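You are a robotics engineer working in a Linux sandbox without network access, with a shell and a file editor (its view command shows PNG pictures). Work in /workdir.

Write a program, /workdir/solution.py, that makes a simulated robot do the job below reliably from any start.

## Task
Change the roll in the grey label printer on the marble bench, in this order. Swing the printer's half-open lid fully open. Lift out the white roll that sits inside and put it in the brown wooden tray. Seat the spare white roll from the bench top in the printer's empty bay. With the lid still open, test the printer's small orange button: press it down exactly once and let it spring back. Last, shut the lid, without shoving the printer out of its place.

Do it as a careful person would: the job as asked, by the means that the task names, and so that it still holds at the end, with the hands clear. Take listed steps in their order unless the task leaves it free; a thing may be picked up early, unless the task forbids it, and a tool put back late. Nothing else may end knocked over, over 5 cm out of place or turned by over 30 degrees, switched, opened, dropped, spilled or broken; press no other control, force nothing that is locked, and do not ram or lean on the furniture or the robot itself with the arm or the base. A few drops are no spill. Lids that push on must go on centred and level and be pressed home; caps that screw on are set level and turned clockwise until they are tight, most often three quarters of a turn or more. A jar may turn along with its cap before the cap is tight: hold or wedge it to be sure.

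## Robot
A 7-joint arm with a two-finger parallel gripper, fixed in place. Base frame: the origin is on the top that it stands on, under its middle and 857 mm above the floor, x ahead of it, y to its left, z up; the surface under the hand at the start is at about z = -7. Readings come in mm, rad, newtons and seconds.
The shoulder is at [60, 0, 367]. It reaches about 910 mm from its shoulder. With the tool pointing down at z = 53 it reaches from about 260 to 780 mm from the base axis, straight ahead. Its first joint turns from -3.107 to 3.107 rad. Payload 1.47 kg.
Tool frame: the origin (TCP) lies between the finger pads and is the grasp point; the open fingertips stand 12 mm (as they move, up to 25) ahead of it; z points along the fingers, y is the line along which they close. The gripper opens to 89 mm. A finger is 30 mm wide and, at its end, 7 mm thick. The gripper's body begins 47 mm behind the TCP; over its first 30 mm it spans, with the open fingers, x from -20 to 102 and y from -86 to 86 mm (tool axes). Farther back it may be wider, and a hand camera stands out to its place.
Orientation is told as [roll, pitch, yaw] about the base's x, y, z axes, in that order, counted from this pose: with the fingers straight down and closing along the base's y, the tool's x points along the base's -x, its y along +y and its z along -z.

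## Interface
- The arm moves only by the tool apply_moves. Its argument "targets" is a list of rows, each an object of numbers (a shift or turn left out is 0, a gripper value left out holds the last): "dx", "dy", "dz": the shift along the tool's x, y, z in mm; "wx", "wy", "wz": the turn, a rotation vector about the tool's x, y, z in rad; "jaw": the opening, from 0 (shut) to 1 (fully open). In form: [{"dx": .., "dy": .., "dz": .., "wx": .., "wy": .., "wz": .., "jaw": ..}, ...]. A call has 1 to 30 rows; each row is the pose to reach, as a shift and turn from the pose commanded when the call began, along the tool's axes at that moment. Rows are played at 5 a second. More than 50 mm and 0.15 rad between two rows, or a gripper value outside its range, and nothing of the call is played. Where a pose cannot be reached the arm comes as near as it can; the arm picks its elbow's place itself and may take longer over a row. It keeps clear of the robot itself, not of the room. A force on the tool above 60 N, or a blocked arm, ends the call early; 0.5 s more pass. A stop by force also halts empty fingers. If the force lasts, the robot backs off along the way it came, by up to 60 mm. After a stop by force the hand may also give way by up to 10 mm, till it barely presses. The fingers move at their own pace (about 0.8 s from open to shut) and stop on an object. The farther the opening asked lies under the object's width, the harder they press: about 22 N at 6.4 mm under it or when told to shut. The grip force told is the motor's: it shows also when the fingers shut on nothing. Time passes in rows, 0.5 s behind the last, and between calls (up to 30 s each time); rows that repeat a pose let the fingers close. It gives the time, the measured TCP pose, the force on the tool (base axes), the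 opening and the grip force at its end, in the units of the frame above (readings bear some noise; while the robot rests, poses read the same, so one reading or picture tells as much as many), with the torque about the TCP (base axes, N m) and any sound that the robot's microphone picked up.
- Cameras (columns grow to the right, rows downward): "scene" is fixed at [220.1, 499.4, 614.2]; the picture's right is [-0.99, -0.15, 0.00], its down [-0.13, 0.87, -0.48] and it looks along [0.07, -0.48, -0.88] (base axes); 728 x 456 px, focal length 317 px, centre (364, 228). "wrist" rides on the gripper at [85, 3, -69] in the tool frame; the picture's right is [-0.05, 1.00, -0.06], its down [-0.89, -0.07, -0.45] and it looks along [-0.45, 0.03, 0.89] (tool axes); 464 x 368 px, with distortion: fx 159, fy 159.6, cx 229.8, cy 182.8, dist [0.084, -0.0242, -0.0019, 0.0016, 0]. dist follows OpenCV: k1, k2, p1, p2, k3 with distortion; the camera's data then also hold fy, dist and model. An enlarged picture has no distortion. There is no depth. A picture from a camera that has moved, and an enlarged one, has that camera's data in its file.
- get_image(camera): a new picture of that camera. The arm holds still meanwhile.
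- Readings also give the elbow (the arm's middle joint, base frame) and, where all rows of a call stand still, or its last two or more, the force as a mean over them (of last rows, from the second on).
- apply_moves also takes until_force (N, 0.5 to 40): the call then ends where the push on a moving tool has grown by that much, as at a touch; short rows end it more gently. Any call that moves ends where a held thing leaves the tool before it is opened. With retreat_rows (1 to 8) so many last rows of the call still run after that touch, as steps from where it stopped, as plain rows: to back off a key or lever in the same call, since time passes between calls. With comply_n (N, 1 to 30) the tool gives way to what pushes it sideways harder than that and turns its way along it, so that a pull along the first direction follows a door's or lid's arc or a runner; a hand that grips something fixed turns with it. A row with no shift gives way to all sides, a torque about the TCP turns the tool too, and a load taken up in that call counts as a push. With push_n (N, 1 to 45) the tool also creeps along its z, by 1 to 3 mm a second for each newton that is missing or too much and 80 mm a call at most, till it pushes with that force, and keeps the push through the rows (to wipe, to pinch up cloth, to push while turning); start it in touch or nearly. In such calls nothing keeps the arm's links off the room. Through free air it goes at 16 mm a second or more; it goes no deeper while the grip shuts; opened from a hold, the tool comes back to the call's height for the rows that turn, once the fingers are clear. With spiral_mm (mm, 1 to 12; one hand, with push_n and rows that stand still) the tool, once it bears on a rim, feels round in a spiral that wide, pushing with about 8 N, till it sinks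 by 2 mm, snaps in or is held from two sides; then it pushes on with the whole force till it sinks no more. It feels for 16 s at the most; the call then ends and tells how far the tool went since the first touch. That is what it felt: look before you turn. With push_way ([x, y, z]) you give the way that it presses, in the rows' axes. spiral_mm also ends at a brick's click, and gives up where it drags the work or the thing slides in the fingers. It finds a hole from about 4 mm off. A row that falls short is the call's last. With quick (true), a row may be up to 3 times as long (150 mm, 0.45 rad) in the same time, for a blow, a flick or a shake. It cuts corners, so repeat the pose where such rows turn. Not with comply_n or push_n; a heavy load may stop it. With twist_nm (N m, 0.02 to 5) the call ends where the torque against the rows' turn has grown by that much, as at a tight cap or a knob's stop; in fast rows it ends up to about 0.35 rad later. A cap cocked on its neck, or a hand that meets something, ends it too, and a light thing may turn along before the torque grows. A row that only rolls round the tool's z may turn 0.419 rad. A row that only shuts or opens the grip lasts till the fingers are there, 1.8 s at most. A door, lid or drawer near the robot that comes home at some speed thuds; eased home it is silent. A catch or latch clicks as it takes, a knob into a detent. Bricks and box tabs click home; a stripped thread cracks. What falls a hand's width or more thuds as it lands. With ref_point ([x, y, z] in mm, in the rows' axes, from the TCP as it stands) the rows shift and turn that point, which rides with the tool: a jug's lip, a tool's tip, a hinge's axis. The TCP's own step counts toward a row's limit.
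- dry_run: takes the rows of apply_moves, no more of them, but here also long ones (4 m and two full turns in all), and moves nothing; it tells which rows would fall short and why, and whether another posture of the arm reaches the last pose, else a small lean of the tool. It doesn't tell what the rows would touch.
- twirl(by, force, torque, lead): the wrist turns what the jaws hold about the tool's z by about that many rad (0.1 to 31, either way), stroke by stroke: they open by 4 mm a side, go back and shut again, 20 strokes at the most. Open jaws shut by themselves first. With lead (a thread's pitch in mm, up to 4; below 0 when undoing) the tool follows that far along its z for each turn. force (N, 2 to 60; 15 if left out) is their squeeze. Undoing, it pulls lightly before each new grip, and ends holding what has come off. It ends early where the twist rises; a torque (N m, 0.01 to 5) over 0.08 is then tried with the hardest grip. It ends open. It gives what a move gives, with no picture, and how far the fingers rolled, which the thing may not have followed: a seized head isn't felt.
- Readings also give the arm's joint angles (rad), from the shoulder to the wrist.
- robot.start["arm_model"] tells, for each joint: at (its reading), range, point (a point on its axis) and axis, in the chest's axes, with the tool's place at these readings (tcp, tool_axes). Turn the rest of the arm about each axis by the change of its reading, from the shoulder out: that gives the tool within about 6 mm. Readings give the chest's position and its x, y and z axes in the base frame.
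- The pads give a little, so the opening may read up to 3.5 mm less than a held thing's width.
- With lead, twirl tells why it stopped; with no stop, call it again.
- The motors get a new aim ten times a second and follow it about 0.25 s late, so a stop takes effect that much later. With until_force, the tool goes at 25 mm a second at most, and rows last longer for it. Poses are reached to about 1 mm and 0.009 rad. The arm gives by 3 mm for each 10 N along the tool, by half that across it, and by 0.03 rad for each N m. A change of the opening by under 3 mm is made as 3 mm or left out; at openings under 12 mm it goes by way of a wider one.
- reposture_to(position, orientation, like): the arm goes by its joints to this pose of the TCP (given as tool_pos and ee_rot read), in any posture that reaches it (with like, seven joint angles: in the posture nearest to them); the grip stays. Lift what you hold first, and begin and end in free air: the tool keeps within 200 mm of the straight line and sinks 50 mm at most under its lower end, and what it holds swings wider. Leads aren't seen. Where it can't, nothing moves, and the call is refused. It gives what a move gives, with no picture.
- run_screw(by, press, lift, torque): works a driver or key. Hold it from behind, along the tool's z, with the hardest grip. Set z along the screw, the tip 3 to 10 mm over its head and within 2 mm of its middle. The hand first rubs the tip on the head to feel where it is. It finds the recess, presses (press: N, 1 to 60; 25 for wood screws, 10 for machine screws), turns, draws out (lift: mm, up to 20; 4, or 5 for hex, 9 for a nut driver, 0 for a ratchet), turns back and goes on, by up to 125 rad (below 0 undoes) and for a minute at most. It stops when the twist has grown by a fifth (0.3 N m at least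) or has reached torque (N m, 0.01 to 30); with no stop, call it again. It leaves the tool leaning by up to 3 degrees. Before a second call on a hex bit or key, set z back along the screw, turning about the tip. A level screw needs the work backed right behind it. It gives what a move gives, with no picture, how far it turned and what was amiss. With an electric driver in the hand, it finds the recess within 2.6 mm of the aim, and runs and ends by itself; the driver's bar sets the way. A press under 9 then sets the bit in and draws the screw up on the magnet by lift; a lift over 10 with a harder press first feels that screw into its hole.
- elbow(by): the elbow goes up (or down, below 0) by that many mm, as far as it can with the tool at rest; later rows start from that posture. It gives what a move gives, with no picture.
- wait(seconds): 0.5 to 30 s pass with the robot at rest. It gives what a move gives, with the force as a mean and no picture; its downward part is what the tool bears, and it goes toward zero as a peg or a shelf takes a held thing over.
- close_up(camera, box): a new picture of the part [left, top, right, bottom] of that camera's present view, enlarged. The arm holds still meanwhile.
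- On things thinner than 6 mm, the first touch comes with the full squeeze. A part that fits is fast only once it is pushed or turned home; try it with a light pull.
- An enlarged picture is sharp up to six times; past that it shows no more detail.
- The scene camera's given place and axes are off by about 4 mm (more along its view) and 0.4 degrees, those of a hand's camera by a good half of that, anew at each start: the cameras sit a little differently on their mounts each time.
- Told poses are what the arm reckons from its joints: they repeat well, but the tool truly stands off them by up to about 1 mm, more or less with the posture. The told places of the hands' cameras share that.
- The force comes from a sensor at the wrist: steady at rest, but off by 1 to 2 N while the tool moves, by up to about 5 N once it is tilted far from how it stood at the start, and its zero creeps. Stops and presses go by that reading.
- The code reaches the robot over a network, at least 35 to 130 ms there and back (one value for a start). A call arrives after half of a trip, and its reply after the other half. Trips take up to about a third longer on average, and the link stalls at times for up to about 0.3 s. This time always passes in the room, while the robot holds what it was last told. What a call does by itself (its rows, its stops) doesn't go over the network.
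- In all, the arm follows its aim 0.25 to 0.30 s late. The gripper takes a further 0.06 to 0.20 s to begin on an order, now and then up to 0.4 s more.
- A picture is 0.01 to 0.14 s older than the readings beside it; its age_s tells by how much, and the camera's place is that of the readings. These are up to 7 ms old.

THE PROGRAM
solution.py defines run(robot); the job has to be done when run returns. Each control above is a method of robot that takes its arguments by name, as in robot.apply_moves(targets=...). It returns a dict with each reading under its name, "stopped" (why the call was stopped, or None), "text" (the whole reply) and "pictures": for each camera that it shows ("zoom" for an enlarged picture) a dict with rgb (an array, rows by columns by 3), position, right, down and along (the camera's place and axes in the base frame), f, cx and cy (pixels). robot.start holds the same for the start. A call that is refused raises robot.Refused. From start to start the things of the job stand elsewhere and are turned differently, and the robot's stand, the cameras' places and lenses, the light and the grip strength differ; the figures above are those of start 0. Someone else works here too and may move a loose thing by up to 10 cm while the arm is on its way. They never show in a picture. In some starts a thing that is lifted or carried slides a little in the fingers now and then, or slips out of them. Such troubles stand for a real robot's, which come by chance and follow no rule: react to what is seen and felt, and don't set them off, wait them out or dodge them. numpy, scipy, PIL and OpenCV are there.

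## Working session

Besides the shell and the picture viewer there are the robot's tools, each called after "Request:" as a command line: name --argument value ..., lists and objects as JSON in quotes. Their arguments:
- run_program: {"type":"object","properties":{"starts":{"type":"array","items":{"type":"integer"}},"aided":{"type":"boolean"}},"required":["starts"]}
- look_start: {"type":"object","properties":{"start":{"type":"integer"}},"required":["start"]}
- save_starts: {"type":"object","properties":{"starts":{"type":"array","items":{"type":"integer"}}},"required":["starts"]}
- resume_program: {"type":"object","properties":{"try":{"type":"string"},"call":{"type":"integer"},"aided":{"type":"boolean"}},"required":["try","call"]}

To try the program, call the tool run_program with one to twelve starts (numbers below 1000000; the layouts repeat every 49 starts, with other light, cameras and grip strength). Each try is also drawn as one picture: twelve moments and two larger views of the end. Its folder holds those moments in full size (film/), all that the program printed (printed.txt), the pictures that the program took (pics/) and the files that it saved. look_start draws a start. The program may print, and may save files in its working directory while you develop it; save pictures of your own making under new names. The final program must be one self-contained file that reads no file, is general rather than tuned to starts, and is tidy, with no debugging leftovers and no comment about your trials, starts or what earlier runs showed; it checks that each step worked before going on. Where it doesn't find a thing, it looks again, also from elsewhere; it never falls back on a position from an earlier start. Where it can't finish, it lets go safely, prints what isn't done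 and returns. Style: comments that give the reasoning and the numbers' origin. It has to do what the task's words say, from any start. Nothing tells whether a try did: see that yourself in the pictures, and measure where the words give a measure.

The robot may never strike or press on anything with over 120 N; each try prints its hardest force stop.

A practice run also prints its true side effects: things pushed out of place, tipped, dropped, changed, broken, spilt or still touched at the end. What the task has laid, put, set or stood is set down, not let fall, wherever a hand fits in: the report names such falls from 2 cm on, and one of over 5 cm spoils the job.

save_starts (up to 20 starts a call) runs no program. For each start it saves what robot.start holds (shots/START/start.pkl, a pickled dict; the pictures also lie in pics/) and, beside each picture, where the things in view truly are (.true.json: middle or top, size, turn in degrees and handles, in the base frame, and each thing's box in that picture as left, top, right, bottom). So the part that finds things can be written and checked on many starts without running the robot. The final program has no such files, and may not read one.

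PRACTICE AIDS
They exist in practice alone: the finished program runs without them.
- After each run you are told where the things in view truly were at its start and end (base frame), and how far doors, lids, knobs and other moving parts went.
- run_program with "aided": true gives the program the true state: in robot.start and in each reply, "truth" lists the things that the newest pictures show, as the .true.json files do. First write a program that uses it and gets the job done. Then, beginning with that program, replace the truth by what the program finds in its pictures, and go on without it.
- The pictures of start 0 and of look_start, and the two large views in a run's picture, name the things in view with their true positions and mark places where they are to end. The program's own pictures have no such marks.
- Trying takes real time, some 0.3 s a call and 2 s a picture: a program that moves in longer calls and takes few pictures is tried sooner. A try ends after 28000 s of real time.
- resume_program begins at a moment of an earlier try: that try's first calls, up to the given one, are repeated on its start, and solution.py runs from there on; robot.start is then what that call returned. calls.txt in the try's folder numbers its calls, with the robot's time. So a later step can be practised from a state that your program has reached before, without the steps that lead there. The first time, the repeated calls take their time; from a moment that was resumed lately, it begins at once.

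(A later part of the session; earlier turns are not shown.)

```bash
cd /workdir && cat src/f_job.py
```

```text
# ---------------------------------------------------------------- the job

# A way to hold a standing roll: the hand's tilt, and the roll's middle in the tool's frame.
Grip = collections.namedtuple('Grip', 'tilt middle')
# For the bay. With less tilt the camera meets the open lid, with much more the
# gripper's body meets the front wall; the knuckles allow no deeper hold.
LEANING = Grip(33 * DEG, (-14, 0, 30))
# For a roll close to the printer or the robot's stand, where that grip has no room.
BACKWARD = Grip(-20 * DEG, (8, 0, 26))
FAR_BACKWARD = Grip(-35 * DEG, (10, 0, 28))

# One way to get at a place: how unwelcome it is (1 is as bad as a tight passage),
# the poses that lead there, and the grip.
Choice = collections.namedtuple('Choice', 'penalty poses grip')

# Openings that leave 9 mm on each side of a thing, or 5 to 6 mm inside the bay.
BAY_GAP, BENCH_GAP, TAB_GAP, BUTTON_GAP = 70.0, 78.0, 48.0, 43.0
TRAVEL_HEIGHT = 190.0   # a carried roll then clears the printer by 3 cm
HOVER = 45.0            # the last look is taken this far over a grip
# Radii of a search: a camera's error, a move of 10 cm by someone else, the whole bench.
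NEAR, DRIFT, FAR = 35.0, 130.0, 700.0
REACH = 1000.0          # the arm gets no farther from its base
# From these places (printer's frame) the wrist camera overlooks the bench.
LOOKOUTS = ((-60, 240, 320), (130, 340, 300))
STAND = [(Frame(), box) for box in (PLATE, POLE, COLUMN)]
ATTEMPTS = 6


class Job:
    """The steps. Each starts by looking how things stand, so it can be tried again."""

    def __init__(self, robot):
        self.arm = Arm(robot)
        self.eyes = Eyes(robot, self.arm)
        self.room = self.printer = self.lid = self.tray = None
        self.rolls = {}                 # 'old' and 'spare': where each was last known to be
        self.held = self.grip = None    # which of them was picked up, and how
        self.found = self.pressed = self.latched = False

    # ---- places

    def at(self, place, tilt, tool_point=(0, 0, 0)):
        """The pose that faces the printer with a point of the tool at a place in its frame."""
        return hand_pose(self.printer.to_base(place), self.printer.yaw - np.pi / 2, tilt, tool_point)

    def on_lid(self, angle, place, tilt, tool_point):
        """The same for a place on the lid, with the lid at this angle."""
        return self.at(HINGE + turn('x', angle) @ place, tilt, tool_point)

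    def front(self):
        """All ways start here, where the wrist camera sees the printer's top and front."""
        return self.at((-10, 225, TRAVEL_HEIGHT), 48 * DEG)

    def seat_pose(self):
        return self.at(SEAT + UP * ROLL_HEIGHT / 2, LEANING.tilt, LEANING.middle)

    def over(self, pose):
        return np.r_[pose[:2], max(pose[2], self.printer.origin[2] + TRAVEL_HEIGHT), pose[3:]]

    def solids(self):
        """What the arm has to keep clear of, besides its own stand."""
        return ([(self.room, box) for box in (WALL, SHELF, GOODS, BENCH)]
                + [(self.printer, box) for box in (BODY, FOOT)]
                + [(lid_frame(self.printer, self.lid), box) for box in (LID, TAB)])

    def on_bench(self, thing):
        return WALL[1][1] < self.room.to_local(thing[:3])[1] < BENCH_FRONT

    def in_bay(self, roll):
        return box_distance(roll[:3], self.printer, BAY) == 0

    def in_tray(self, roll):
        if self.tray is None:
            return False
        off = Frame(self.tray[:3], self.tray[3]).to_local(roll[:3])[:2]
        return bool((np.abs(off) < self.tray[4:] - TRAY_WALL).all())

    def floor(self, place):
        """The point under a place that a roll would rest on."""
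        x, y, _ = self.printer.to_local(place[:3])
        heights = [top for box, top in ((BAY, SEAT[2]), (BODY, BODY[1][2]), (FOOT, FOOT[1][2]))
                   if box_distance((x, y, box[0][2]), Frame(), box) == 0]
        return self.printer.to_base((x, y, heights[0] if heights else TRAY_FLOOR * self.in_tray(place)))

    # ---- ways

    def leave_shelf(self):
        """Come out far enough from the shelf for the hand to spin round, by the easiest way."""
        def cost(pose):  # the stand counts less, as the robot itself stops short of it
            track = list(chain.track(arm.joints, [arm.pose, pose], last))
            return chain.strain(track, self.solids(), FULL_GAP) + 0.1 * chain.strain(track, STAND, FULL_GAP)

        arm, chain = self.arm, self.arm.chain
        last = chain.posture(self.front(), ELBOW_UP)
        gates = [self.room.to_base((x, y, 350)) for x in (-200, -70, 60) for y in (190, 260)]
        poses = [np.r_[gate, arm.pose[3] + chain.azimuth(gate) - chain.azimuth(arm.pose) + spin, 0]
                 for gate in gates for spin in (0, -0.4, 0.4)]
        try:
            arm.move(min(poses, key=cost))
        except FellShort:  # the elbow leans back against the pole; lowered, it swings aside
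            arm.lower_elbow(40)
            arm.move(min(poses, key=cost))

    def go_front(self):
        """Draw back from wherever the hand is, and go to the front pose."""
        arm = self.arm
        if np.linalg.norm((arm.pose - self.front())[:3]) > 25:
            # A leaning hand may be under the lid; a steep one may be in the bay.
            back = drawn_back(arm.pose, 40 if arm.pose[4] > 40 * DEG else 0)
            arm.move(back, self.over(back), step=20)
        arm.move(self.front(), gap=None if arm.holding else FULL_GAP)
        arm.take_posture(self.front())

    def go_over(self, choices, gap=None):
        """Go over the first pose of the easiest of the choices, and give that choice."""
        arm, solids, least, best = self.arm, STAND + self.solids(), np.inf, None
        for elbow, detour in ((ELBOW_UP, 0), (ELBOW_OUT, 0.3)):
            joints = arm.chain.posture(self.front(), elbow)
            for choice in sorted(choices, key=lambda choice: choice.penalty):
                bound = min(least - choice.penalty - detour, 1)
                track = arm.chain.track(joints, [self.front(), self.over(choice.poses[0]), *choice.poses])
                strain = arm.chain.strain(track, solids, BENCH_GAP, bound)
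                if strain < bound:
                    least, best = strain + choice.penalty + detour, (elbow, choice)
        if best is None:
            raise Trouble('the hand cannot get there')
        elbow, choice = best
        arm.take_posture(self.front(), elbow)
        self.hover(choice.poses[0], gap)
        return choice

    def headings(self, place):
        """(penalty, heading) all round; the wrist is most at ease 60 degrees right of the arm."""
        easiest = self.arm.chain.azimuth(place) - 60 * DEG
        return [(abs(off) / 600, easiest - off * DEG) for off in range(-160, 161, 20)]

    def hover(self, pose, gap=None):
        """Go to just over a pose, by way of the travel height unless the hand is there already."""
        if np.linalg.norm((self.arm.pose - pose)[:2]) > 5:
            self.arm.move(self.over(pose), gap=gap)
        self.arm.move(shifted(pose, UP * HOVER), step=20)

    # ---- looking

    def search(self, name, look, radii):
        """Call look(camera, radius) at the front, then at the lookouts, until it finds the thing."""
        for lookout in (None, *LOOKOUTS):
            self.go_front()
            if lookout:
                self.arm.move(self.at(lookout, 0))
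            for radius, camera in itertools.product(radii, ('scene', 'wrist')):
                values = look(camera, radius)
                if values is not None:
                    if lookout:
                        self.go_front()
                    return values
        raise Trouble(f'the {name} is not in sight')

    def keep_printer(self, values):
        self.printer, self.lid = Frame(values[:3], values[3]), values[4]

    def check_printer(self):
        """Measure the printer's place and its lid's angle from the front."""
        self.go_front()
        guesses = [(*self.printer.origin, self.printer.yaw + off, angle)
                   for off in (0, -0.3, 0.3) for angle in np.linspace(0, LID_STOP, 5)]
        for camera in ('wrist', 'scene'):
            values = self.eyes.find(PRINTER, camera, guesses, DRIFT)
            if values is not None:
                self.keep_printer(values)
                if camera == 'wrist':
                    return
        raise Trouble('the printer is not where it was')

    def see_tray(self, camera, radius):
        guesses = [(0, 0, self.printer.origin[2], yaw, *TRAY_HALF) for yaw in np.arange(0, 180, 15) * DEG]
        return self.eyes.find(TRAY, camera, guesses, radius, self.on_bench)

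    def check_tray(self):
        """Measure the tray's place again with the hand over it."""
        for camera in ('wrist', 'scene'):
            seen = self.eyes.find(KNOWN_TRAY, camera, [self.tray], DRIFT)
            if seen is not None:
                break
        if seen is None or np.linalg.norm((seen - self.tray)[:2]) > NEAR:
            raise Trouble('the tray is not where it was')
        self.tray = seen

    def see_roll(self, name, camera, radius):
        """Look for a roll round its last place, on the bench and on the printer."""
        def plausible(roll):  # it rests on something, and is not the other roll taken for nearer or farther
            sight = unit(roll - self.eyes.viewpoint)
            return (self.on_bench(roll) and abs(roll[2] - self.floor(roll)[2] - ROLL_HEIGHT / 2) < SEAT[2] / 2
                    and all(np.linalg.norm(np.cross(other - roll, sight)) > NEAR for other in others))

        others = [roll for key, roll in self.rolls.items() if key != name]
        x, y = self.rolls.get(name, self.front())[:2]
        # Only from close by does its size tell a roll on the printer's top from one in the bay.
        heights = (0, SEAT[2], BODY[1][2]) if camera == 'wrist' else (0, SEAT[2])
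        guesses = [(x, y, self.printer.origin[2] + height + ROLL_HEIGHT / 2) for height in heights]
        return self.eyes.find(KNOWN_ROLL if radius == NEAR else ROLL, camera, guesses, radius, plausible)

    def look_down_at(self, name):
        """Measure the place of a roll that is right under the hand."""
        roll = self.see_roll(name, 'wrist', NEAR)
        if roll is None:
            raise Trouble(f'the {name} roll is not where it was')
        self.rolls[name] = roll
        return roll

    def find_roll(self, name):
        radii = (NEAR, DRIFT, FAR) if name in self.rolls else (FAR,)
        self.rolls[name] = self.search(f'{name} roll', functools.partial(self.see_roll, name), radii)

    # ---- handling rolls

    def centre_in_bay(self, name):
        """Look into the bay and, if need be, slide the roll to the middle, where the fingers fit."""
        arm = self.arm
        for _ in range(4):
            self.hover(self.seat_pose(), BAY_GAP)
            off = (self.printer.to_local(self.look_down_at(name)) - SEAT) * (1, 1, 0)
            if abs(off[0]) < 4.5 and abs(off[1]) < 9:
                return
            # Pressed on its trailing half, the roll doesn't tip.
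            pose = self.at(SEAT + off + 12 * unit(off) + UP * ROLL_HEIGHT, LEANING.tilt, LOWER_TIP)
            arm.set_gap(0)
            arm.move(shifted(pose, UP * HOVER), shifted(pose, UP * 8), step=12)
            if arm.feel(shifted(pose, -UP * 6), force=2, step=2):
                arm.drag(-self.printer.axes @ (off + 3 * unit(off)), 2.5)  # 3 mm go into the arm's give
            self.check_printer()
        raise Trouble(f'the {name} roll sits off the middle of the bay')

    def ways_to_take(self, roll):
        """Choices for a roll on the bench. One under the robot's plate is drawn out before it is lifted."""
        picture, balls = self.eyes.wide('scene'), hand_balls(BENCH_GAP)
        for grip, detour in ((LEANING, 0), (BACKWARD, 0.6), (FAR_BACKWARD, 1.0)):
            for penalty, heading in self.headings(roll):
                pose = hand_pose(roll, heading, grip.tilt, grip.middle)
                # What hangs lower than the small things round it should have bare marble under it.
                for ball, radius in zip(hand_frame(pose).to_base(balls[:, :3]), balls[:, 3]):
                    spot = np.r_[ball[:2], self.printer.origin[2]]
                    if ball[2] - radius < spot[2] + CLUTTER_HEIGHT and not picture.bare(spot, radius + 5):
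                        penalty += 0.08
                for length in (0, 30, 60):
                    out = -np.sign(grip.tilt) * level(heading) * length
                    if box_distance((*(roll + out)[:2], PLATE[0][2]), Frame(), PLATE) > ROLL_RADIUS + 15:
                        yield Choice(penalty + detour + length / 400, [shifted(pose, out), pose], grip)
                        break

    def pick_up(self, name):
        arm = self.arm
        if self.in_bay(self.rolls[name]):
            grip, gap, out, heading = LEANING, BAY_GAP, np.zeros(3), self.seat_pose()[3]
            self.centre_in_bay(name)
            # The fingers have 5 mm to the roll and as much to the walls: share what it is off.
            roll = self.printer.to_base(self.printer.to_local(self.rolls[name]) * (0.5, 1, 1))
        else:
            _, (entry, pose), grip = self.go_over(list(self.ways_to_take(self.rolls[name])), BENCH_GAP)
            gap, out, heading = BENCH_GAP, (entry - pose)[:3], pose[3]
            roll = self.look_down_at(name)
        pose = hand_pose(self.floor(roll) + UP * ROLL_HEIGHT / 2, heading, grip.tilt, grip.middle)
        balls = hand_balls(gap)
        if (box_distance(hand_frame(pose).to_base(balls[:, :3]), Frame(), PLATE) < balls[:, 3] + 2).any():
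            raise Trouble(f"the {name} roll is too far under the robot's plate")
        arm.move(shifted(pose, out + UP * 28), step=15)
        try:
            if arm.feel(shifted(pose, out), pose, force=4) and np.linalg.norm((arm.pose - pose)[:3]) > 5:
                raise Trouble('the fingers met something on their way to the roll')
            arm.set_gap(0)
            if not arm.holding:
                arm.set_gap(gap)
                raise Trouble('the fingers missed the roll')
            self.held, self.grip = name, grip
        finally:
            if out.any():
                raised = shifted(arm.pose, UP * 4)
                arm.move(raised, np.r_[shifted(pose, out)[:2], raised[2] + 4, pose[3:]], step=12)

    def note_loss(self):
        """If the roll has slipped out, it is to be looked for under the hand."""
        if self.held and not self.arm.holding:
            self.rolls[self.held] = self.floor(self.arm.tool.origin) + UP * ROLL_HEIGHT / 2
            self.held = None

    def fetch(self, name, is_home):
        """Bring a roll to the front in the grip that fits the bay; gives False if it is home already."""
        for _ in range(3):
            if not self.arm.holding:
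                self.find_roll(name)
                if is_home(self.rolls[name]):
                    return False
                self.pick_up(name)
            self.go_front()
            if self.grip is LEANING:
                return True
            self.put_aside()
        raise Trouble(f'there is no room for a good grip on the {name} roll')

    def ways_to_stand(self, floor, extra):
        """Choices for standing the held roll on a place."""
        middle, grip = floor + UP * ROLL_HEIGHT / 2, self.grip
        return [Choice(extra + penalty, [hand_pose(middle, heading, grip.tilt, grip.middle)], grip)
                for penalty, heading in self.headings(floor)]

    def set_down(self, pose, gap):
        """Lower the roll until it stands, let go and draw the fingers off it."""
        arm = self.arm
        arm.move(shifted(pose, UP * 25), step=12)
        # A roll that slid by over 14 mm would have left the pads: that is no floor.
        if not arm.feel(shifted(pose, -UP * 10), force=3) or arm.pose[2] > pose[2] + 14:
            raise Trouble('the roll met no floor where one should be')
        arm.set_gap(gap)
        name, self.held = self.held, None
        self.rolls[name] = hand_frame(pose).to_base(self.grip.middle)
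        arm.move(shifted(pose, UP * HOVER), step=12)

    def put_aside(self):
        """Stand the held roll on a bare patch of the bench in front of the printer."""
        self.go_front()
        pictures = [self.eyes.wide(camera) for camera in ('scene', 'wrist')]
        choices = []
        for x, y in itertools.product(range(-160, 121, 40), range(270, 391, 40)):
            spot = self.printer.to_base((x, y, 0))
            if any(picture.bare(spot, 60) for picture in pictures):
                choices += self.ways_to_stand(spot, np.hypot(x + 40, y - 290) / 500)
        self.set_down(self.go_over(choices).poses[0], BENCH_GAP)

    # ---- handling the lid

    def swing_lid(self, goal):
        """Pinch the lid's tab by its sides and turn the hand about the hinge.

        The printer slides at 1 to 3 N, hardly more than the lid takes, so a mere
        push could shove it; held like this, the lid keeps the hinge in its place.
        """
        arm = self.arm
        self.go_front()
        # The tilt stays between 50 and 90 degrees, to keep the wrist off the shelf and the bench.
        angles = np.linspace(self.lid, goal, int(abs(goal - self.lid) / (40 * DEG)) + 2)
        for first, last in zip(angles, angles[1:]):
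            lean = max(first, last) + 50 * DEG
            # The fingers' lower corner stays 3 mm off the lid's edge, just behind the tab.
            arc, clear = ([self.on_lid(angle, (0, radius, 8), lean - angle, LOWER_TIP)
                           for angle in np.linspace(first, last, 10)] for radius in (114, 145))
            arm.move(drawn_back(clear[0], 40), clear[0], step=25, gap=TAB_GAP)
            if arm.feel(arc[0], force=3) and np.linalg.norm((arm.pose - arc[0])[:3]) > 4:
                raise Trouble("the fingers met something on their way to the lid's tab")
            try:
                arm.set_gap(0)
                if abs(arm.gap - 2 * TAB[1][0]) > 5:
                    raise Trouble("the fingers missed the lid's tab")
                # Leaning on the lid by 1.5 mm, about 5 N, adds to the printer's hold on the bench.
                arm.move(*(shifted(pose, -1.5 * UP) for pose in arc[1:]), step=10)
            finally:
                arm.set_gap(TAB_GAP)
            arm.move(clear[-1], step=15)
        self.check_printer()

    # ---- the steps

    def find_printer(self):
        """Find the printer, which tells where wall and shelf are, and bring the hand before it."""
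        def faces_robot(values):  # as it must, with its back to the wall
            return Frame(values[:3], values[3]).to_local((0, 0, 0))[1] > 150

        arm = self.arm
        guesses = [(0, 0, BENCH_HEIGHT, yaw, 45 * DEG) for yaw in np.arange(0, 360, 15) * DEG]
        for camera in ('scene', 'wrist'):
            values = self.eyes.find(PRINTER, camera, guesses, 850, faces_robot)
            if values is not None:
                break
        else:  # the arm may be hiding it, so it swings aside for the next look
            arm.move(np.r_[turn('z', 0.4) @ arm.pose[:3], arm.pose[3:] + (0.4, 0)])
            raise Trouble('the printer is not in sight')
        self.keep_printer(values)
        self.room = self.printer
        if self.room.to_local(arm.pose[:3])[1] < 150:  # the camera sweeps 120 mm round the fingers
            self.leave_shelf()
        arm.take_posture(self.front())
        self.eyes.calibrate()
        self.check_printer()
        self.room, self.found = self.printer, True

    def open_lid(self):
        """Swing the lid to its stop. The aim lies 3 mm past it, to make up for the arm's give."""
        self.swing_lid(LID_STOP + 1.5 * DEG)
        if self.lid < LID_STOP - 4 * DEG:  # from the front, an upright lid reads up to 2 degrees low
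            raise Trouble('the lid is not fully open')

    def remove_roll(self):
        """Stand the old roll in the tray, as near its middle as the arm easily reaches."""
        self.rolls.setdefault('old', self.printer.to_base(SEAT + UP * ROLL_HEIGHT / 2))
        if 'spare' not in self.rolls:  # the rolls look alike, so they are told apart by their places
            self.find_roll('spare')
        self.tray = self.search('tray', self.see_tray, [REACH])
        if not self.fetch('old', self.in_tray):
            return
        tray = Frame(self.tray[:3], self.tray[3])
        inward = -level(self.arm.chain.azimuth(self.tray) - tray.yaw)[:2]
        leeway = self.tray[4:] - TRAY_WALL - ROLL_RADIUS - 15  # 15 mm for the cameras' error
        choices = []
        for pull in (0, 35, 90):
            spot = tray.to_base((*np.clip(pull * inward, -leeway, leeway), TRAY_FLOOR))
            choices += self.ways_to_stand(spot, pull / 500)
        pose = self.go_over(choices).poses[0]
        self.check_tray()
        self.set_down(shifted(pose, self.tray[:3] - tray.origin), BENCH_GAP)
        if not self.in_tray(self.look_down_at('old')):
            raise Trouble('the old roll is not in the tray')

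    def seat_spare(self):
        """Stand the spare roll where the old one stood, and see that it is there."""
        if self.fetch('spare', self.in_bay):
            self.check_printer()
            self.hover(self.seat_pose())
            self.set_down(self.seat_pose(), BAY_GAP)
        self.centre_in_bay('spare')

    def press_button(self):
        """Press the button with one finger while the other backs the wall from inside the bay.

        A push from outside alone would slide the printer.
        """
        arm = self.arm
        if self.pressed:  # never twice, whatever went wrong after the press
            return
        self.check_printer()
        # The jaws meet midway between that wall and the button pushed home, 9 mm off the side wall.
        pinched = BUTTON[1] + BUTTON_HEIGHT - BUTTON_TRAVEL - BAY[1][1]
        place = self.printer.to_base((BUTTON[0] + 5, BAY[1][1] + pinched / 2, BUTTON[2] - 2))
        pose = hand_pose(place, self.printer.yaw, 0, (0, 0, LOWER_TIP[2]))
        # Spun while it leans, the wrist would pass a singularity.
        upright = self.at((-10, 200, TRAVEL_HEIGHT), 0)
        arm.move(upright)
        self.hover(pose, BUTTON_GAP)
        clicks = arm.clicks
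        try:
            if arm.feel(pose, force=3):
                raise Trouble('the fingers met something on their way to the button')
            arm.set_gap(pinched - 6)  # 6 mm under the width give the full squeeze
            self.pressed = abs(arm.gap - pinched) < BUTTON_TRAVEL / 2
        finally:
            arm.set_gap(BUTTON_GAP)
            self.pressed |= arm.clicks > clicks
            arm.move(shifted(pose, UP * HOVER), step=12)
            arm.move(self.over(pose), upright)
        if not self.pressed:
            raise Trouble('the button did not go down')

    def check_button(self):
        """See that the button has sprung back. Its shaded root makes it look 1 mm shorter."""
        self.check_printer()
        midway = BUTTON_HEIGHT - BUTTON_TRAVEL / 2 - 1
        values = self.eyes.find(BUTTON_CAP, 'wrist', [(*self.printer.origin, self.printer.yaw, midway)], 0)
        if values is None or values[4] < midway:
            raise Trouble('the button has not sprung back')

    def shut_lid(self):
        """Swing the lid most of the way, then push its tab down with shut fingers until it clicks."""
        arm, tilt = self.arm, 38 * DEG  # the fingers' ends then clear the lid's edge behind the tab
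        self.check_printer()
        if self.lid > 45 * DEG:
            self.swing_lid(35 * DEG)
            if self.lid > 45 * DEG:
                raise Trouble('the lid did not come forward')
        angles = np.linspace(self.lid + 8 * DEG, 4.5 * DEG, 10)  # it meets its latch at 2.6 degrees
        arc = [self.on_lid(angle, (0, 118, TAB[1][2]), tilt, LOWER_TIP) for angle in angles]
        arm.move(self.on_lid(angles[0], (0, 165, 20), tilt, LOWER_TIP), gap=0)
        arm.move(arc[0], step=15)
        if arm.feel(*arc, force=5, step=5) and arm.pose[2] > arc[-1][2] + 4:
            raise Trouble('something holds the lid up')
        # The latch takes up to 42 N. A step adds 5 N at most, and the robot stops at 60.
        clicks = arm.clicks
        for _ in range(26):
            latched = arm.clicks > clicks  # one step more then takes it home
            if np.linalg.norm(arm.nudge(-2 * UP)) > 53 or latched:
                break
        self.latched |= arm.clicks > clicks
        self.check_printer()
        self.latched &= self.lid < 4 * DEG
        if not self.latched:
            raise Trouble('the lid did not latch')

    # ---- trying and giving up

    def attempt(self, step, times=ATTEMPTS):
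        """Try a step, with a fresh look at the printer after each trouble; tells if it got done."""
        for number in range(times):
            if self.arm.blocked:  # more tries would only lean on the same thing again
                break
            try:
                if number and self.found:
                    self.check_printer()
                step()
                return True
            except (Trouble, self.arm.robot.Refused) as trouble:
                print(f'{step.__name__}: {trouble}')
                self.note_loss()
        return False

    def lower_and_open(self):
        if self.arm.feel(shifted(self.arm.pose, -UP * TRAVEL_HEIGHT), force=3):
            self.arm.set_gap(BAY_GAP)
            self.arm.move(drawn_back(self.arm.pose, HOVER), step=12)

    def let_go(self):
        """Stand a held roll down, right under the hand if nowhere else, and draw back."""
        if self.arm.holding:
            self.attempt(self.put_aside, 1)
        if self.arm.holding:
            self.arm.blocked = False
            self.attempt(self.lower_and_open, 1)
        elif self.found:
            self.attempt(self.go_front, 1)


def run(robot):
    job = Job(robot)
    steps = [(job.find_printer, 'finding the printer'),
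             (job.open_lid, 'opening the lid'),
             (job.remove_roll, 'putting the old roll in the tray'),
             (job.seat_spare, 'seating the spare roll'),
             (job.press_button, 'pressing the button'),
             (job.check_button, 'seeing the button spring back'),
             (job.shut_lid, 'shutting the lid')]
    while steps and job.attempt(steps[0][0]):
        steps.pop(0)
    if steps:
        job.let_go()
        print('Not done: ' + ', '.join(words for _, words in steps) + '.')
    else:
        print('The roll is changed, the button tested and the lid shut.')
```

```bash
cd /workdir && cat src/z_debug.py; cat dev/ed.py; cat dev/rep.sh; cat dev/harness.py
```

```text
# ---- debug only
np.set_printoptions(precision=1, suppress=True, linewidth=200)
import json, time
KNOWN=('time_s','tool_pos','ee_rot','contact_force','wrist_torque','finger_gap','finger_force','joint angles','elbow','chest position','chest axes','mean force',"joints allow a turn about the tool's z of")
D={'truth':[],'t':0}
def LOG(*a): print('%5.1f'%D['t'],*a,file=open('log.txt','a'))
def _tp():
    l=[t for t in D['truth'] if t['name']=='label printer lid']
    return (Frame(np.array(l[0]['pivot'])-HINGE,np.arctan2(l[0]['axis'][1],l[0]['axis'][0])),l[0]['now']) if l else (None,None)
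_read=Arm._read
def read(self,rep):
    _read(self,rep); D['t']=rep['time_s']
    extra=[l[:260] for l in rep['text'].split('\n') if l.split(':')[0] not in KNOWN and 'as much as was asked' not in l]
    if extra and rep['time_s']>0: LOG('   >>',extra)
    if 'truth' in rep:
        D['truth']=rep['truth']
        now=[(t['name'][-4:],np.array(t.get('centre',t.get('top'))),t.get('tilt') or 0) for t in rep['truth'] if t['name']=='label roll' or (t['name']=='amenity tray' and 'top' in t)]
        now=[('held',self.tool.to_local(c).round(),0) if n=='roll' and self.holding and np.linalg.norm(self.tool.to_local(c))<70 else (n,c,t) for n,c,t in now]
        seen=D.setdefault('seen',[]); new=[x for x in now if not any(x[0]==y[0] and abs(x[1]-y[1]).max()<3 and abs(x[2]-y[2])<5 for y in seen)]
        if new: LOG('   tr',' '.join('%s %s %s;'%x for x in new),'gap',self.gap)
        seen+=new
        P,l=_tp()
        if P:
            P0=D.setdefault('P0',P); now=np.r_[P0.to_local(P.origin),wrap(P.yaw-P0.yaw)/DEG,l]
            if abs(now-D.get('pl',0)).max()>1.3: LOG('   pr',now,'gap',self.gap,P0.axes.T@self.force); D['pl']=now
        if not self.holding: D['seen']=[x for x in seen if x[0]!='held']
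Arm._read=read
_nudge=Arm.nudge
def nudge(self,shift):
    f=_nudge(self,shift); P,l=_tp(); LOG('   nudge',P.axes.T@f if P else f,P.to_local(self.tool.origin) if P else '',l,[t['now'] for t in D['truth'] if t['name']=='print button']); return f
Arm.nudge=nudge
_feel=Arm.feel
def feel(self,*p,**k):
    r=_feel(self,*p,**k); LOG('   feel',r,self.tool.origin-p[-1][:3],self.force,_tp()[1]); return r
Arm.feel=feel
_tpo=Arm.take_posture
def tpo(self,pose,*a):
    q=self.joints; _tpo(self,pose,*a)
    if abs(q-self.joints).max()>.2: LOG('   posture',q,self.joints)
Arm.take_posture=tpo
_pic=Eyes._picture
def pic(self,camera,shot,marble=None):
    a=self.arm; print(json.dumps(dict(cam=camera,tool=a.tool.origin.tolist(),axes=a.tool.axes.tolist(),gap=a.gap,holding=bool(a.holding),off=self.mount_error.tolist(),truth=D['truth'],tag=D.get('tag'))),file=open('meta.jsonl','a'))
    return _pic(self,camera,shot,marble)
Eyes._picture=pic
_fit=fit
def fit(*a):
    r=_fit(*a); D['m']=r[1]; return r
_find=Eyes.find
def find(self,kind,camera,*a,**k):
    D['tag']=kind.shape.__name__; t=time.time(); v=_find(self,kind,camera,*a,**k); t=time.time()-t; err=''
    if D['truth']: self.arm.rest()
    if v is not None and D['truth']:
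        if kind is PRINTER:
            P,l=_tp(); err=np.r_[P.to_local(v[:3]),wrap(v[3]-P.yaw)/DEG,v[4]/DEG-l,l] if P else ''
        elif kind is BUTTON_CAP: pass
        elif kind.shape is tray_shape: err=[(v[:3]-x['top'])[:2] for x in D['truth'] if x['name']=='amenity tray' and 'top' in x]
        else: err=min([v[:3]-x['centre'] for x in D['truth'] if x['name']=='label roll'] or [np.ones(3)*999],key=np.linalg.norm)
    LOG('find',D['tag'][:-6],camera,v,'m %.2f'%D.get('m',0),'err',err,'%.0fs'%t); return v
Eyes.find=find
for _n in ('open_lid','remove_roll','seat_spare','press_button','shut_lid'):
    def _w(f=getattr(Job,_n),n=_n):
        def g(self): LOG('STEP',n,self.eyes.mount_error if n=='open_lid' else ''); return f(self)
        g.__name__=n; return g
    setattr(Job,_n,_w())
_nl=Job.note_loss
def nl(self):
    import sys; LOG('TROUBLE',sys.exc_info()[1],self.printer and self.printer.to_local(self.arm.tool.origin),self.arm.joints); _nl(self)
Job.note_loss=nl
_sg=Arm.set_gap
def sg(self,gap):
    _sg(self,gap)
    if gap==22: LOG('   pinch',self.gap,self.force,[t['now'] for t in D['truth'] if t['name']=='print button'])
Arm.set_gap=sg
_go=Job.go_over
def go(self,*a):
    r=_go(self,*a); LOG('   over',[np.r_[p[:3],p[3:]/DEG] for p in r.poses],self.arm.joints); return r
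Job.go_over=go
_pl=Arm.play
def pl(self,poses,*a,**k):
    q,p=self.joints,self.pose; r=_pl(self,poses,*a,**k)
    if not r and 'push_n' not in k:
        q=list(self.chain.track(q,[p,*poses]))[-1][0]
        if abs(q-self.joints).max()>.2: LOG('   DEVIATES',q,self.joints,self.pose)
    return r
Arm.play=pl
_le=Arm.lower_elbow
def le(self,by):
    q=self.joints; _le(self,by); LOG('   elbow',q,self.joints,self.chain.forward(q)[1][3],self.chain.forward(self.joints)[1][3])
Arm.lower_elbow=le
def sub(f,a,b):
    f='/workdir/src/'+f; s=open(f).read(); assert s.count(a)==1,(f,a,s.count(a)); open(f,'w').write(s.replace(a,b))
def between(f,a,b,new):
    f='/workdir/src/'+f; s=open(f).read(); assert s.count(a)==1,(f,a,s.count(a)); i=s.index(a); k=s.index(b,i) if b else len(s); open(f,'w').write(s[:i]+new+s[k:])
#!/bin/bash
# compact report of a batch
for d in /workdir/runs/$1_*; do echo "== $(basename $d)"; grep -E "TROUBLE|DEVIATES|>>|wrist None" $d/log.txt | grep -v "heard: click'\]$" | grep -v "^.*feel\|nudge" | cut -c1-170; python3 - $d <<'P'
import sys,re
L=open(sys.argv[1]+'/log.txt').read().split('\n'); m={}
for l in L:
    x=re.search(r'find (\w+) (\w+) \[.*m (\S+)',l)
    if x: k=x[1][0]+x[2][0]; m[k]=min(m.get(k,1),float(x[3]))
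pr=[[float(v) for v in re.search(r'\[(.*?)\]',l)[1].split()] for l in L if '   pr ' in l]
print('   ',m,'printer max',[max(abs(p[i]) for p in pr) for i in (0,1,3,4)] if pr else '','pinch',[l.split()[2] for l in L if 'pinch' in l],'nudges',sum('nudge' in l for l in L))
P
done
# usage: harness.py START 'python body using job'
import sys,subprocess
from q1 import *
s=int(sys.argv[1]); d,th=load(s%49); j,sp,tr=mk(s%49)
subprocess.run(['bash','/workdir/build.sh','debug'])
open('/workdir/solution.py','a').write(f'''
def run(robot):
    robot.start['arm_model']={json.loads(json.dumps(d['arm_model'],default=lambda a:a.tolist()))!r}
    job=Job(robot); arm=job.arm; job.keep_printer(np.array({np.r_[j.printer.origin,j.printer.yaw,LID_STOP].tolist()})); job.room=job.printer; job.found=True
    job.tray=np.array({tr.tolist()}); job.rolls['spare']=np.array({sp.tolist()})
'''+''.join('    '+l+'\n' for l in sys.argv[2].split('\n')))
```

```bash
cd /workdir && cat src/c_eyes.py src/d_shapes.py src/e_look.py
```

```text
# ---------------------------------------------------------------- pictures

# Colours as red, green and blue over those of the marble, which takes out the cast.
MARBLE, GREY, BLACK = (1, 1, 1), (0.39, 0.42, 0.49), (0.22, 0.22, 0.23)
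WOOD, ORANGE, SCREEN = (0.43, 0.30, 0.28), (0.95, 0.56, 0.27), (0.76, 0.86, 0.84)
PAPER, CARD, SHADE = (1.20, 1.23, 1.30), (1.02, 0.81, 0.62), (0.5, 0.5, 0.5)
TINT_AXES = np.array([[1 / 3, 1 / 3, 1 / 3], [2, 0, -2], [2, -4, 2]]).T


def tint(colour):
    """Lightness and two hue values. Shadows change the first alone, so it counts less."""
    return np.log(colour) @ TINT_AXES


def hull_order(pixels):
    """The numbers of the pixels that span their outline, once round and back to the first."""
    order = cv2.convexHull(pixels.astype(np.float32), returnPoints=False).ravel()
    return np.append(order, order[0])


class Picture:
    """A picture without lens distortion or colour cast, and where it was taken from."""

    def __init__(self, shot, offset=0.0, covers=(), wide=None):
        rgb = np.asarray(shot['rgb'], np.float32) + 8  # keeps the grain of black in bounds
        self.size = np.array(rgb.shape[1::-1])
        self.f, self.centre = shot['f'], np.array([shot['cx'], shot['cy']])
        self.camera = Frame(np.array(shot['position']) + offset,
                            axes=np.c_[shot['right'], shot['down'], shot['along']])
        self.covers = list(covers)
        lens, ideal = (np.array([[self.f, 0, shot['cx']], [0, fy, shot['cy']], [0, 0, 1]])
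                       for fy in (shot.get('fy', self.f), self.f))
        self.raw_pixels = cv2.initUndistortRectifyMap(lens, np.array(shot.get('dist', [0.0] * 5)), None,
                                                      ideal, rgb.shape[1::-1], cv2.CV_32FC2)[0]
        rgb = cv2.remap(rgb, self.raw_pixels, None, cv2.INTER_LINEAR, borderMode=cv2.BORDER_REPLICATE)
        if wide is None:  # most of what is bright in this room is marble or pale tile
            light = rgb.sum(2)
            marble = np.median(rgb[light >= np.median(light)], 0)
        else:  # a close-up has a cast of its own and may show no marble: match it to the wide picture
            pixels = np.mgrid[0.05:1:0.03, 0.05:1:0.03].reshape(2, -1).T * self.size
            points = self.camera.to_base(np.c_[pixels - self.centre, np.full(len(pixels), self.f)])
            marble = np.median(self.pick(rgb, pixels) / wide.pick(wide.colour, wide.project(points)), 0)
        self.colour = cv2.GaussianBlur(rgb / marble, (0, 0), 0.6)
        self.tint = tint(self.colour).astype(np.float32)

    def project(self, points):
        local = self.camera.to_local(points)
        return self.centre + self.f * local[..., :2] / np.maximum(local[..., 2:], 5.0)

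    def scale(self, points):
        """Pixels to a mm."""
        return self.f / np.maximum(self.camera.to_local(points)[..., 2], 5.0)

    def silhouette(self, point_sets):
        mask = np.zeros(self.size[::-1], np.uint8)
        for pixels in map(self.project, point_sets):
            cv2.fillConvexPoly(mask, pixels[hull_order(pixels)].round().astype(np.int32), 1)
        return mask > 0

    def clear(self):
        """The pixels that the hand doesn't hide, less a border."""
        return np.pad(~self.silhouette(self.covers)[2:-2, 2:-2], 2)

    def pick(self, layer, pixels):
        index = np.clip(pixels + 0.5, 0, self.size - 1).astype(int)
        return layer[index[..., 1], index[..., 0]]

    def frames(self, points, margin):
        """Which points lie in the picture, or less than margin (mm) outside it."""
        pixels = self.project(points)
        outside = np.abs(pixels - np.clip(pixels, 0, self.size)).max(-1)
        return outside < margin * self.scale(points)

    def bare(self, spot, radius):
        """Whether a patch shows nothing but marble, be it in shadow."""
        points = np.vstack([spot + ring(16) * radius * part for part in (0.2, 0.5, 0.75, 1)])
        pixels = self.project(points)
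        light, *hue = self.pick(self.tint, pixels).T
        return self.pick(self.clear, pixels).all() and light.min() > -0.7 and np.abs(hue).max() < 0.4


# A convex piece of a thing: the points that span it, its colour and that round it,
# how many mm from its edge these hold, how many samples its edge gets and, for a
# mark on a face, the way that it faces.
Part = collections.namedtuple('Part', 'points inner outer depth count facing', defaults=[None])


class Outline:
    """Samples along the visible edges of a thing's parts, which come back to front."""

    def __init__(self, picture, parts):
        self.picture = picture
        points = np.vstack([part.points for part in parts])
        pixels, hulls, first = picture.project(points), [], 0
        for part in parts:
            order = first + hull_order(pixels[first:first + len(part.points)])
            first += len(part.points)
            if part.facing is None or part.facing @ unit(picture.camera.origin - part.points[0]) > 0.15:
                sides = np.diff(pixels[order], axis=0)
                lengths = np.hypot(*sides.T) + 1e-9
                hulls.append((part, order, sides[:, ::-1] * (1, -1) / lengths[:, None], lengths))
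        found = []
        for i, (part, order, normals, lengths) in enumerate(hulls):
            rows = np.arange(part.count)
            along = np.interp((rows + 0.5) / max(part.count, 1) * lengths.sum(),
                              np.r_[0, lengths.cumsum()], np.arange(len(order)))
            side = along.astype(int)
            blend = np.zeros((part.count, len(points)))
            blend[rows, order[side]], blend[rows, order[side + 1]] = 1 - along % 1, along % 1
            beside = picture.project(blend @ points) + 0.3 * normals[side]
            seen = np.ones(part.count, bool)
            for j, (other, rim, outward, _) in enumerate(hulls):
                if j > i or (j < i and other.inner == part.inner):
                    seen &= (beside @ outward.T > (pixels[rim[1:]] * outward).sum(1)).any(1)
            looks = np.tile(np.r_[tint(part.inner), tint(part.outer), part.depth], (seen.sum(), 1))
            found.append((blend[seen], normals[side][seen], looks))
        self.blend, self.normals, looks = (np.vstack(column) for column in zip(*found))
        self.inner, self.outer, self.depth = looks[:, :3], looks[:, 3:6], looks[:, 6]
        self.step = (self.inner - self.outer) / np.sum((self.inner - self.outer) ** 2, 1)[:, None]
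        self.points = self.blend @ points
        self.pixels, self.scale = picture.project(self.points), picture.scale(self.points)

    def match(self, shifts=np.zeros((1, 3)), sharpness=1.0):
        """For each shift of the thing: how well the colours on both sides fit, 0 to 1."""
        picture = self.picture
        pixels = picture.project(self.points + shifts[:, None])
        across = self.normals * np.maximum(self.depth * self.scale / sharpness, 1.3)[:, None]
        inner, outer = (picture.pick(picture.tint, pixels + side * across) for side in (-1, 1))
        contrast = np.clip(((inner - outer) * self.step).sum(-1) / 0.6, 0, 1)
        slack = 0.25 + 0.25 * np.hypot(*self.inner.T[1:])
        wrong = (((inner - self.inner) * (0.4, 1, 1)) ** 2).sum(-1) / slack ** 2
        seen = picture.pick(picture.clear, pixels)  # hidden samples count only a little against
        return (seen * contrast / (1 + wrong ** 2 / 4)).sum(1) / np.where(seen, 1, 0.25).sum(1)

    def edges(self, reach):
        """For each sample: how many mm outward the nearest good edge lies, and its weight."""
        ticks = np.linspace(-1, 1, 41)
        span = np.maximum(reach * self.scale, 3.0)
        spots = self.pixels[:, None] + (span[:, None] * ticks)[..., None] * self.normals[:, None]
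        colour = cv2.remap(self.picture.colour, spots.astype(np.float32), None, cv2.INTER_LINEAR,
                           borderMode=cv2.BORDER_REPLICATE)
        # Taken as linear round the mean: the logarithm would pull edges to the dark side.
        profile = (tint(np.exp(colour / colour.mean(1, keepdims=True))) * self.step[:, None]).sum(-1)
        blur = max(1.0, 16 / np.median(span))
        drop = -ndimage.gaussian_filter1d(profile, blur, order=1, mode='nearest') * blur * 4
        rows, best = np.arange(len(drop)), 1 + (drop * np.exp(-ticks ** 2))[:, 1:-1].argmax(1)
        before, peak, after = (drop[rows, best + k] for k in (-1, 0, 1))
        best = best + np.clip((after - before) / (4 * peak - 2 * before - 2 * after + 1e-9), -1, 1)
        weight = np.clip((peak - 0.15) / 0.45, 0, 1) * self.picture.pick(self.picture.clear, self.pixels)
        return (best / 20 - 1) * span / self.scale, weight

    def moved(self, parts):
        """How many mm outward each sample goes if the thing has these parts instead."""
        pixels = self.picture.project(self.blend @ np.vstack([part.points for part in parts]))
        return ((pixels - self.pixels) * self.normals).sum(1) / self.scale


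def fit(shape, values, spread, pictures, reach):
    """Move a shape's outline onto the edges within reach (mm); gives values and match.

    shape(values) lists the parts. spread tells how far each value may be off.
    """
    guess, spread = np.array(values, float), np.array(spread, float)
    free = np.diag(spread)[spread > 0]
    change = np.zeros(len(free))
    for width in np.geomspace(reach, 2.0, 7):
        values, slopes, misses = guess + change @ free, [np.eye(len(free))], [-change]
        for picture in pictures:
            outline = Outline(picture, shape(values))
            miss, weight = outline.edges(width)
            slope = np.array([outline.moved(shape(values + 0.01 * way)) for way in free]).T / 0.01
            weight /= np.hypot(0.5, 1 / outline.scale) * np.hypot(1, 3 * miss / width)
            slopes.append(slope * weight[:, None])
            misses.append(miss * weight)
        change = change + np.linalg.lstsq(np.vstack(slopes), np.concatenate(misses), rcond=None)[0]
    values = guess + change @ free
    return values, np.mean([Outline(p, shape(values)).match(sharpness=3) for p in pictures])


def sweep(shape, guesses, radius, step, picture):
    """Slide guesses over the bench, radius mm each way; gives likely values, best first."""
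    found = []
    ticks = np.arange(-7, 8) * step
    shifts = np.array([(x, y, 0) for x in ticks for y in ticks])
    tiles = np.arange(-round(radius / step / 15), round(radius / step / 15) + 1) * 15 * step
    for guess, x, y in itertools.product(guesses, tiles, tiles):
        values = np.r_[guess[0] + x, guess[1] + y, guess[2:]]
        near = shifts[np.hypot(*(shifts[:, :2] + (x, y)).T) <= radius]
        near = near[picture.frames(values[:3] + near, 3 * step)]
        if len(near):
            # Over one tile the outline hardly changes, so it is only shifted.
            match = Outline(picture, shape(values)).match(near)
            values[:3] += near[match.argmax()]
            found.append((match.max(), values))
    return [values for _, values in sorted(found, key=lambda pair: -pair[0])]

# ---------------------------------------------------------------- the things' shapes

RING = ring(20)


@functools.lru_cache
def rounded(box, radius):
    """Points that span a box with rounded edges."""
    cap = unit(corners(((0, 0, 0), (1, 1, 1)))[1:]) * radius - radius
    signs = corners(((-1, -1, -1), (1, 1, 1)))
    return (corners(box)[:, None] + signs[:, None] * cap).reshape(-1, 3)


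def button_shape(values):
    """values: the printer's origin, its yaw and how far the button stands out."""
    printer = Frame(values[:3], values[3])
    rim = BUTTON + BUTTON_RADIUS * RING[:, [0, 2, 1]]
    points = printer.to_base(np.r_[rim + (0, values[4], 0), rim])
    return [Part(points, ORANGE, GREY, 5, 16, printer.axes[:, 1])]


def printer_shape(values):
    """values: the printer's origin, its yaw and the lid's angle."""
    printer = Frame(values[:3], values[3])
    lid = lid_frame(printer, values[4])
    return [Part(printer.to_base(rounded(BODY, 5)), GREY, MARBLE, 12, 48),
            Part(printer.to_base(rounded(FOOT, 5)), GREY, MARBLE, 12, 40),
            Part(lid.to_base(rounded(LID, 3)), GREY, MARBLE, 6, 30),
            Part(lid.to_base(rounded(TAB, 2)), GREY, MARBLE, 3, 8),
            Part(printer.to_base(corners(DISPLAY)), SCREEN, GREY, 3, 16, printer.axes[:, 1]),
            *button_shape((*values[:4], BUTTON_HEIGHT))]


def tray_shape(values):
    """values: the place under the tray's middle, its yaw, and half its length and width."""
    half = np.array([values[4], values[5], 0])
    signs = corners(((-1, -1, 0), (1, 1, 0)))[::2]
    points = np.r_[signs * (half - 6), signs * half + UP * TRAY_RIM]
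    # Set against shade, hue counts for more, so the edge of the tray's shadow doesn't mislead.
    return [Part(Frame(values[:3], values[3]).to_base(points), WOOD, SHADE, 18, 64)]


def roll_shape(values):
    """values: the roll's middle."""
    top = values[:3] + UP * ROLL_HEIGHT / 2
    return [Part(top + (ROLL_RADIUS - 0.8) * RING, PAPER, MARBLE, 6, 16),
            Part(top + CORE_RADIUS * RING, CARD, PAPER, 7, 24)]


def fingers_shape(tool, gap):
    """The open fingertips; the values are their seeming shift in the tool's frame."""
    pad = np.r_[corners(((-14.2, 0, -24), (14.2, 2.5, 11.3))), corners(((-15, 2.5, -24), (15, 7, 12)))]
    back = corners(((-13, 3, -50), (17, 14, -2)))

    def shape(values):
        return [Part(tool.to_base((points + (0, gap / 2, 0)) * (1, side, 1) + values),
                     BLACK, MARBLE, 3, count)
                for side in (-1, 1) for points, count in ((pad, 60), (back, 0))]
    return shape


def hand_covers(tool, gap, holding):
    """Point sets that span what the hand hides, a little larger than it is."""
    tip = finger_length(gap) + 3
    finger = np.r_[corners(((-18, -3, -10), (18, 12, 0))), corners(((-20, -3, -60), (20, 36, -40)))]
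    covers = [(finger + (0, gap / 2, tip)) * (1, side, 1) for side in (-1, 1)]
    covers = [tool.to_base(c) for c in covers + [corners(((-22, -88, -75), (22, 88, -45)))]]
    if holding:
        covers.append(tool.origin + (ROLL_RADIUS + 8) * RING)
    return covers

# ---------------------------------------------------------------- finding things

def choose_lid_angle(values, picture):
    """Set the lid where the printer covers most grey and least of anything else.

    The lid is smoky, so its edges alone are too faint to tell far-apart angles.
    """
    light, *hue = np.moveaxis(picture.tint - tint(GREY), 2, 0)
    grey = np.clip(np.minimum(0.45 - light, 0.7 - np.hypot(*hue)) / 0.2, -1, 1) * picture.clear
    tries = [np.r_[values[:4], angle] for angle in np.linspace(0, LID_STOP, 36)]
    masks = (picture.silhouette(part.points for part in printer_shape(tried)) for tried in tries)
    return tries[np.argmax([grey[mask].sum() for mask in masks])]


# How a thing is looked for: its shape, the step of the search (about its edges' depth),
# how far a fit may move each value, the least match that counts (a thing in plain view
# gives about 0.9), and a last correction before the close-up.
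Kind = collections.namedtuple('Kind', 'shape step spread least correct', defaults=[None])
PRINTER = Kind(printer_shape, 12, (20, 20, 3, 0.2, 0.2), 0.45, choose_lid_angle)
BUTTON_CAP = Kind(button_shape, 3, (2, 2, 2, 0, 3), 0.25)
TRAY = Kind(tray_shape, 15, (20, 20, 0, 0.2, 8, 6), 0.5)
KNOWN_TRAY = Kind(tray_shape, 10, (20, 20, 0, 0.1, 1, 1), 0.3)  # the hand hides half of it
ROLL = Kind(roll_shape, 6, (8, 8, 2), 0.55)
KNOWN_ROLL = ROLL._replace(least=0.42)  # on bright marble only the core stands out


class Eyes:
    """Takes pictures and finds things in them."""

    def __init__(self, robot, arm):
        self.robot, self.arm = robot, arm
        self.mount_error = np.zeros(3)
        self.viewpoint = None  # where the latest search was made from

    def _picture(self, camera, shot, wide=None):
        arm = self.arm
        offset = arm.tool.axes @ self.mount_error if camera == 'wrist' else 0.0
        return Picture(shot, offset, hand_covers(arm.tool, arm.gap, arm.holding), wide)

    def wide(self, camera):
        self.arm.rest()
        return self._picture(camera, self.robot.get_image(camera=camera)['pictures'][camera])

    def close_up(self, camera, wide, parts):
        """An enlarged picture of where the wide one shows these parts."""
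        points = np.vstack([part.points for part in parts])
        pixels = wide.pick(wide.raw_pixels, wide.project(points))
        margin = max(25 * wide.scale(points.mean(0)), 25)
        box = np.r_[np.maximum(pixels.min(0) - margin, 0), np.minimum(pixels.max(0) + margin, wide.size)]
        reply = self.robot.close_up(camera=camera, box=box.astype(int).tolist())
        return self._picture(camera, reply['pictures']['zoom'], wide)

    def calibrate(self):
        """The wrist camera sits some mm off its told place; the fingertips show how."""
        wide = self.wide('wrist')
        wide.covers = []
        shift, match = fit(fingers_shape(self.arm.tool, self.arm.gap), (0, 0, 0), (4, 4, 4), [wide], 7)
        if match > 0.4:
            self.mount_error -= shift

    def find(self, kind, camera, guesses, radius, plausible=lambda values: True):
        """Look for a thing within radius of the guesses; gives its values or None."""
        wide = self.wide(camera)
        self.viewpoint = wide.camera.origin
        likely = list(filter(plausible, sweep(kind.shape, guesses, radius, kind.step, wide)))[:16]
        fits = [fit(kind.shape, values, kind.spread, [wide], 1.6 * kind.step) for values in likely]
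        checked = []
        for values, match in sorted(fits, key=lambda pair: -pair[1]):
            if match < kind.least - 0.12 or len(checked) == 3:
                break
            if all(np.linalg.norm(values[:2] - other[:2]) > 40 for other in checked):
                checked.append(values)
                if kind.correct:
                    values = kind.correct(values, wide)
                close = self.close_up(camera, wide, kind.shape(values))
                values, match = fit(kind.shape, values, kind.spread, [close], kind.step)
                if match >= kind.least and plausible(values):
                    return values
        return None
```

```bash
cd /workdir; ls runs | tail -30; ls dev; head -30 runs/031_*64*/log.txt; cat runs/031_*64*/printed.txt
```

```text
023_start23
023_start24
023_start25
023_start26
023_start28
023_start29
024_start25
024_start30
024_start31
024_start32
024_start33
024_start35
025_start36
025_start37
025_start38
025_start55
025_start57
025_start65
025_start68
025_start71
025_start76
025_start83
030_start100
030_start106
030_start122
030_start64
030_start70
031_start100
031_start64
031_start83
b_arm_old.py
c1.py
common.py
e1.py
e2.py
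e3.py
ed.py
f1.py
harness.py
hook_test.py
k2.py
kin.py
lib0.py
ov.py
ov2.py
ov3.py
ov4.py
p1.py
p2.py
p3.py
p4.py
p5.py
p6.py
p7.py
p8.py
q1.py
q10.py
q11.py
q12.py
q13.py
q2.py
q3.py
q4.py
q5.py
q6.py
q7.py
q8.py
q9.py
r1.py
r2.py
r3.py
r4.py
r5.py
rep.sh
sheet.py
src_v1
src_v2
src_v3
src_v4
survey.py
survey2.py
v0.py
v1.py
v10.py
v11.py
v12.py
v13.py
v14.py
v15.py
v16.py
v17.py
v2.py
v3.py
v4.py
v5.py
v6.py
v7.py
v8.py
v9.py
  0.0    tr roll [602.  74.  42.] 0; tray [627. 345.  -3.] 0; roll [236. 220.  16.] 0; gap 88.7
  0.0    pr [ 0.  0.  0.  0. 45.] gap 88.7 [0. 0. 0.]
  6.4 find printer scene [629.7  33.9  -4.2   0.7   0.8] m 0.94 err [-4.5  7.5  4.8 -0.3 -0.  45. ] 10s
  7.5    >> ["out of reach, approached as far as the arm can: row 1 (row 1: the arm would meet the robot's body; short by 26.0 mm and 0.035 rad)"]
  8.6    >> ['out of reach, approached as far as the arm can: row 1']
  8.6    elbow [-1.  -0.8  0.4  2.3  0.2  1.6  2.4] [-1.  -0.8  0.4  2.3  0.2  1.6  2.4] [-22.6 155.2 607.1] [-22.6 155.2 607.1]
  9.7    >> ["out of reach, approached as far as the arm can: row 1 (row 1: the arm would meet the robot's body; short by 24.0 mm and 0.035 rad)"]
  9.7 TROUBLE a pose was out of reach [-335.7  100.3  431.3] [-1.  -0.8  0.4  2.4  0.3  1.6  2.4]
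 16.3 find printer scene [629.7  33.9  -4.2   0.7   0.8] m 0.94 err [-4.5  7.5  4.8 -0.3 -0.  45. ] 10s
 17.5    >> ["out of reach, approached as far as the arm can: row 1 (row 1: the arm would meet the robot's body; short by 18.0 mm and 0.017 rad)"]
 18.4    >> ['out of reach, approached as far as the arm can: row 1']
 18.4    elbow [-1.  -0.8  0.4  2.4  0.3  1.5  2.4] [-1.  -0.8  0.4  2.4  0.3  1.5  2.4] [-25.9 155.7 605.7] [-26.  155.6 605.7]
 25.3    posture [-1.  -0.6  1.2  2.2  0.5  1.3  2.7] [ 1.2  0.4 -0.5  2.2 -0.9  0.9  2.3]
 31.5 find printer wrist [637.3  30.5  -9.4   0.7   0.8] m 0.86 err [-0.8  0.  -0.4 -0.2  0.  45. ] 4s
 31.5 STEP open_lid [ 0.6 -2.8  1.4]
 37.6    feel False [-0.5 -0.1  0.1] [-2.2 -1.5 -0.8] 45.0
 41.7    pr [ 0.1 -1.4  0.   0.  75. ] gap 29.9 [-0.1  2.3  1.6]
 48.6    feel False [-0.1 -0.3  0.2] [-2.1 -1.8 -0.9] 75.1
 52.8    pr [ -0.5  -2.2   0.   -0.4 105. ] gap 29.9 [-1.2  1.8  3.3]
 62.5 find printer wrist [639.1  28.7  -9.4   0.7   1.8] m 0.86 err [ -0.1  -0.3  -0.4  -0.1  -0.3 105. ] 3s
 62.5 STEP remove_roll 
 67.5 find roll scene [230.9 219.9  16.5] m 1.00 err [-5.1 -0.1  0.5] 4s
 72.9 find tray scene [618.6 345.5  -9.4   2.1 124.1  92.5] m 0.95 err [array([-8.4,  0.5])] 4s
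 77.0 find roll scene None m 0.16 err  2s
 79.5 find roll wrist [603.7  71.1  40.8] m 0.96 err [-0.3 -1.9 -1.2] 2s
 85.5 find roll wrist [603.1  72.   41.1] m 0.99 err [-0.9 -1.  -0.9] 2s
 88.7    feel False [-0.1  0.   0.7] [-0.8 -0.1 -0.3] 105.0
 90.4    tr held [-14.  -1.  31.] 0; gap 59.8
 99.4    over [array([614.6, 347.6,  54.4, -28.3,  33. ])] [ 0.8  0.8 -0.2  1.6 -0.7  0.6  1.8]
102.0 find tray wrist [624.9 347.2  -9.4   2.1 124.1  89.3] m 0.75 err [array([-2.1,  2.2])] 3s
find_printer: a pose was out of reach
The roll is changed, the button tested and the lid shut.
```

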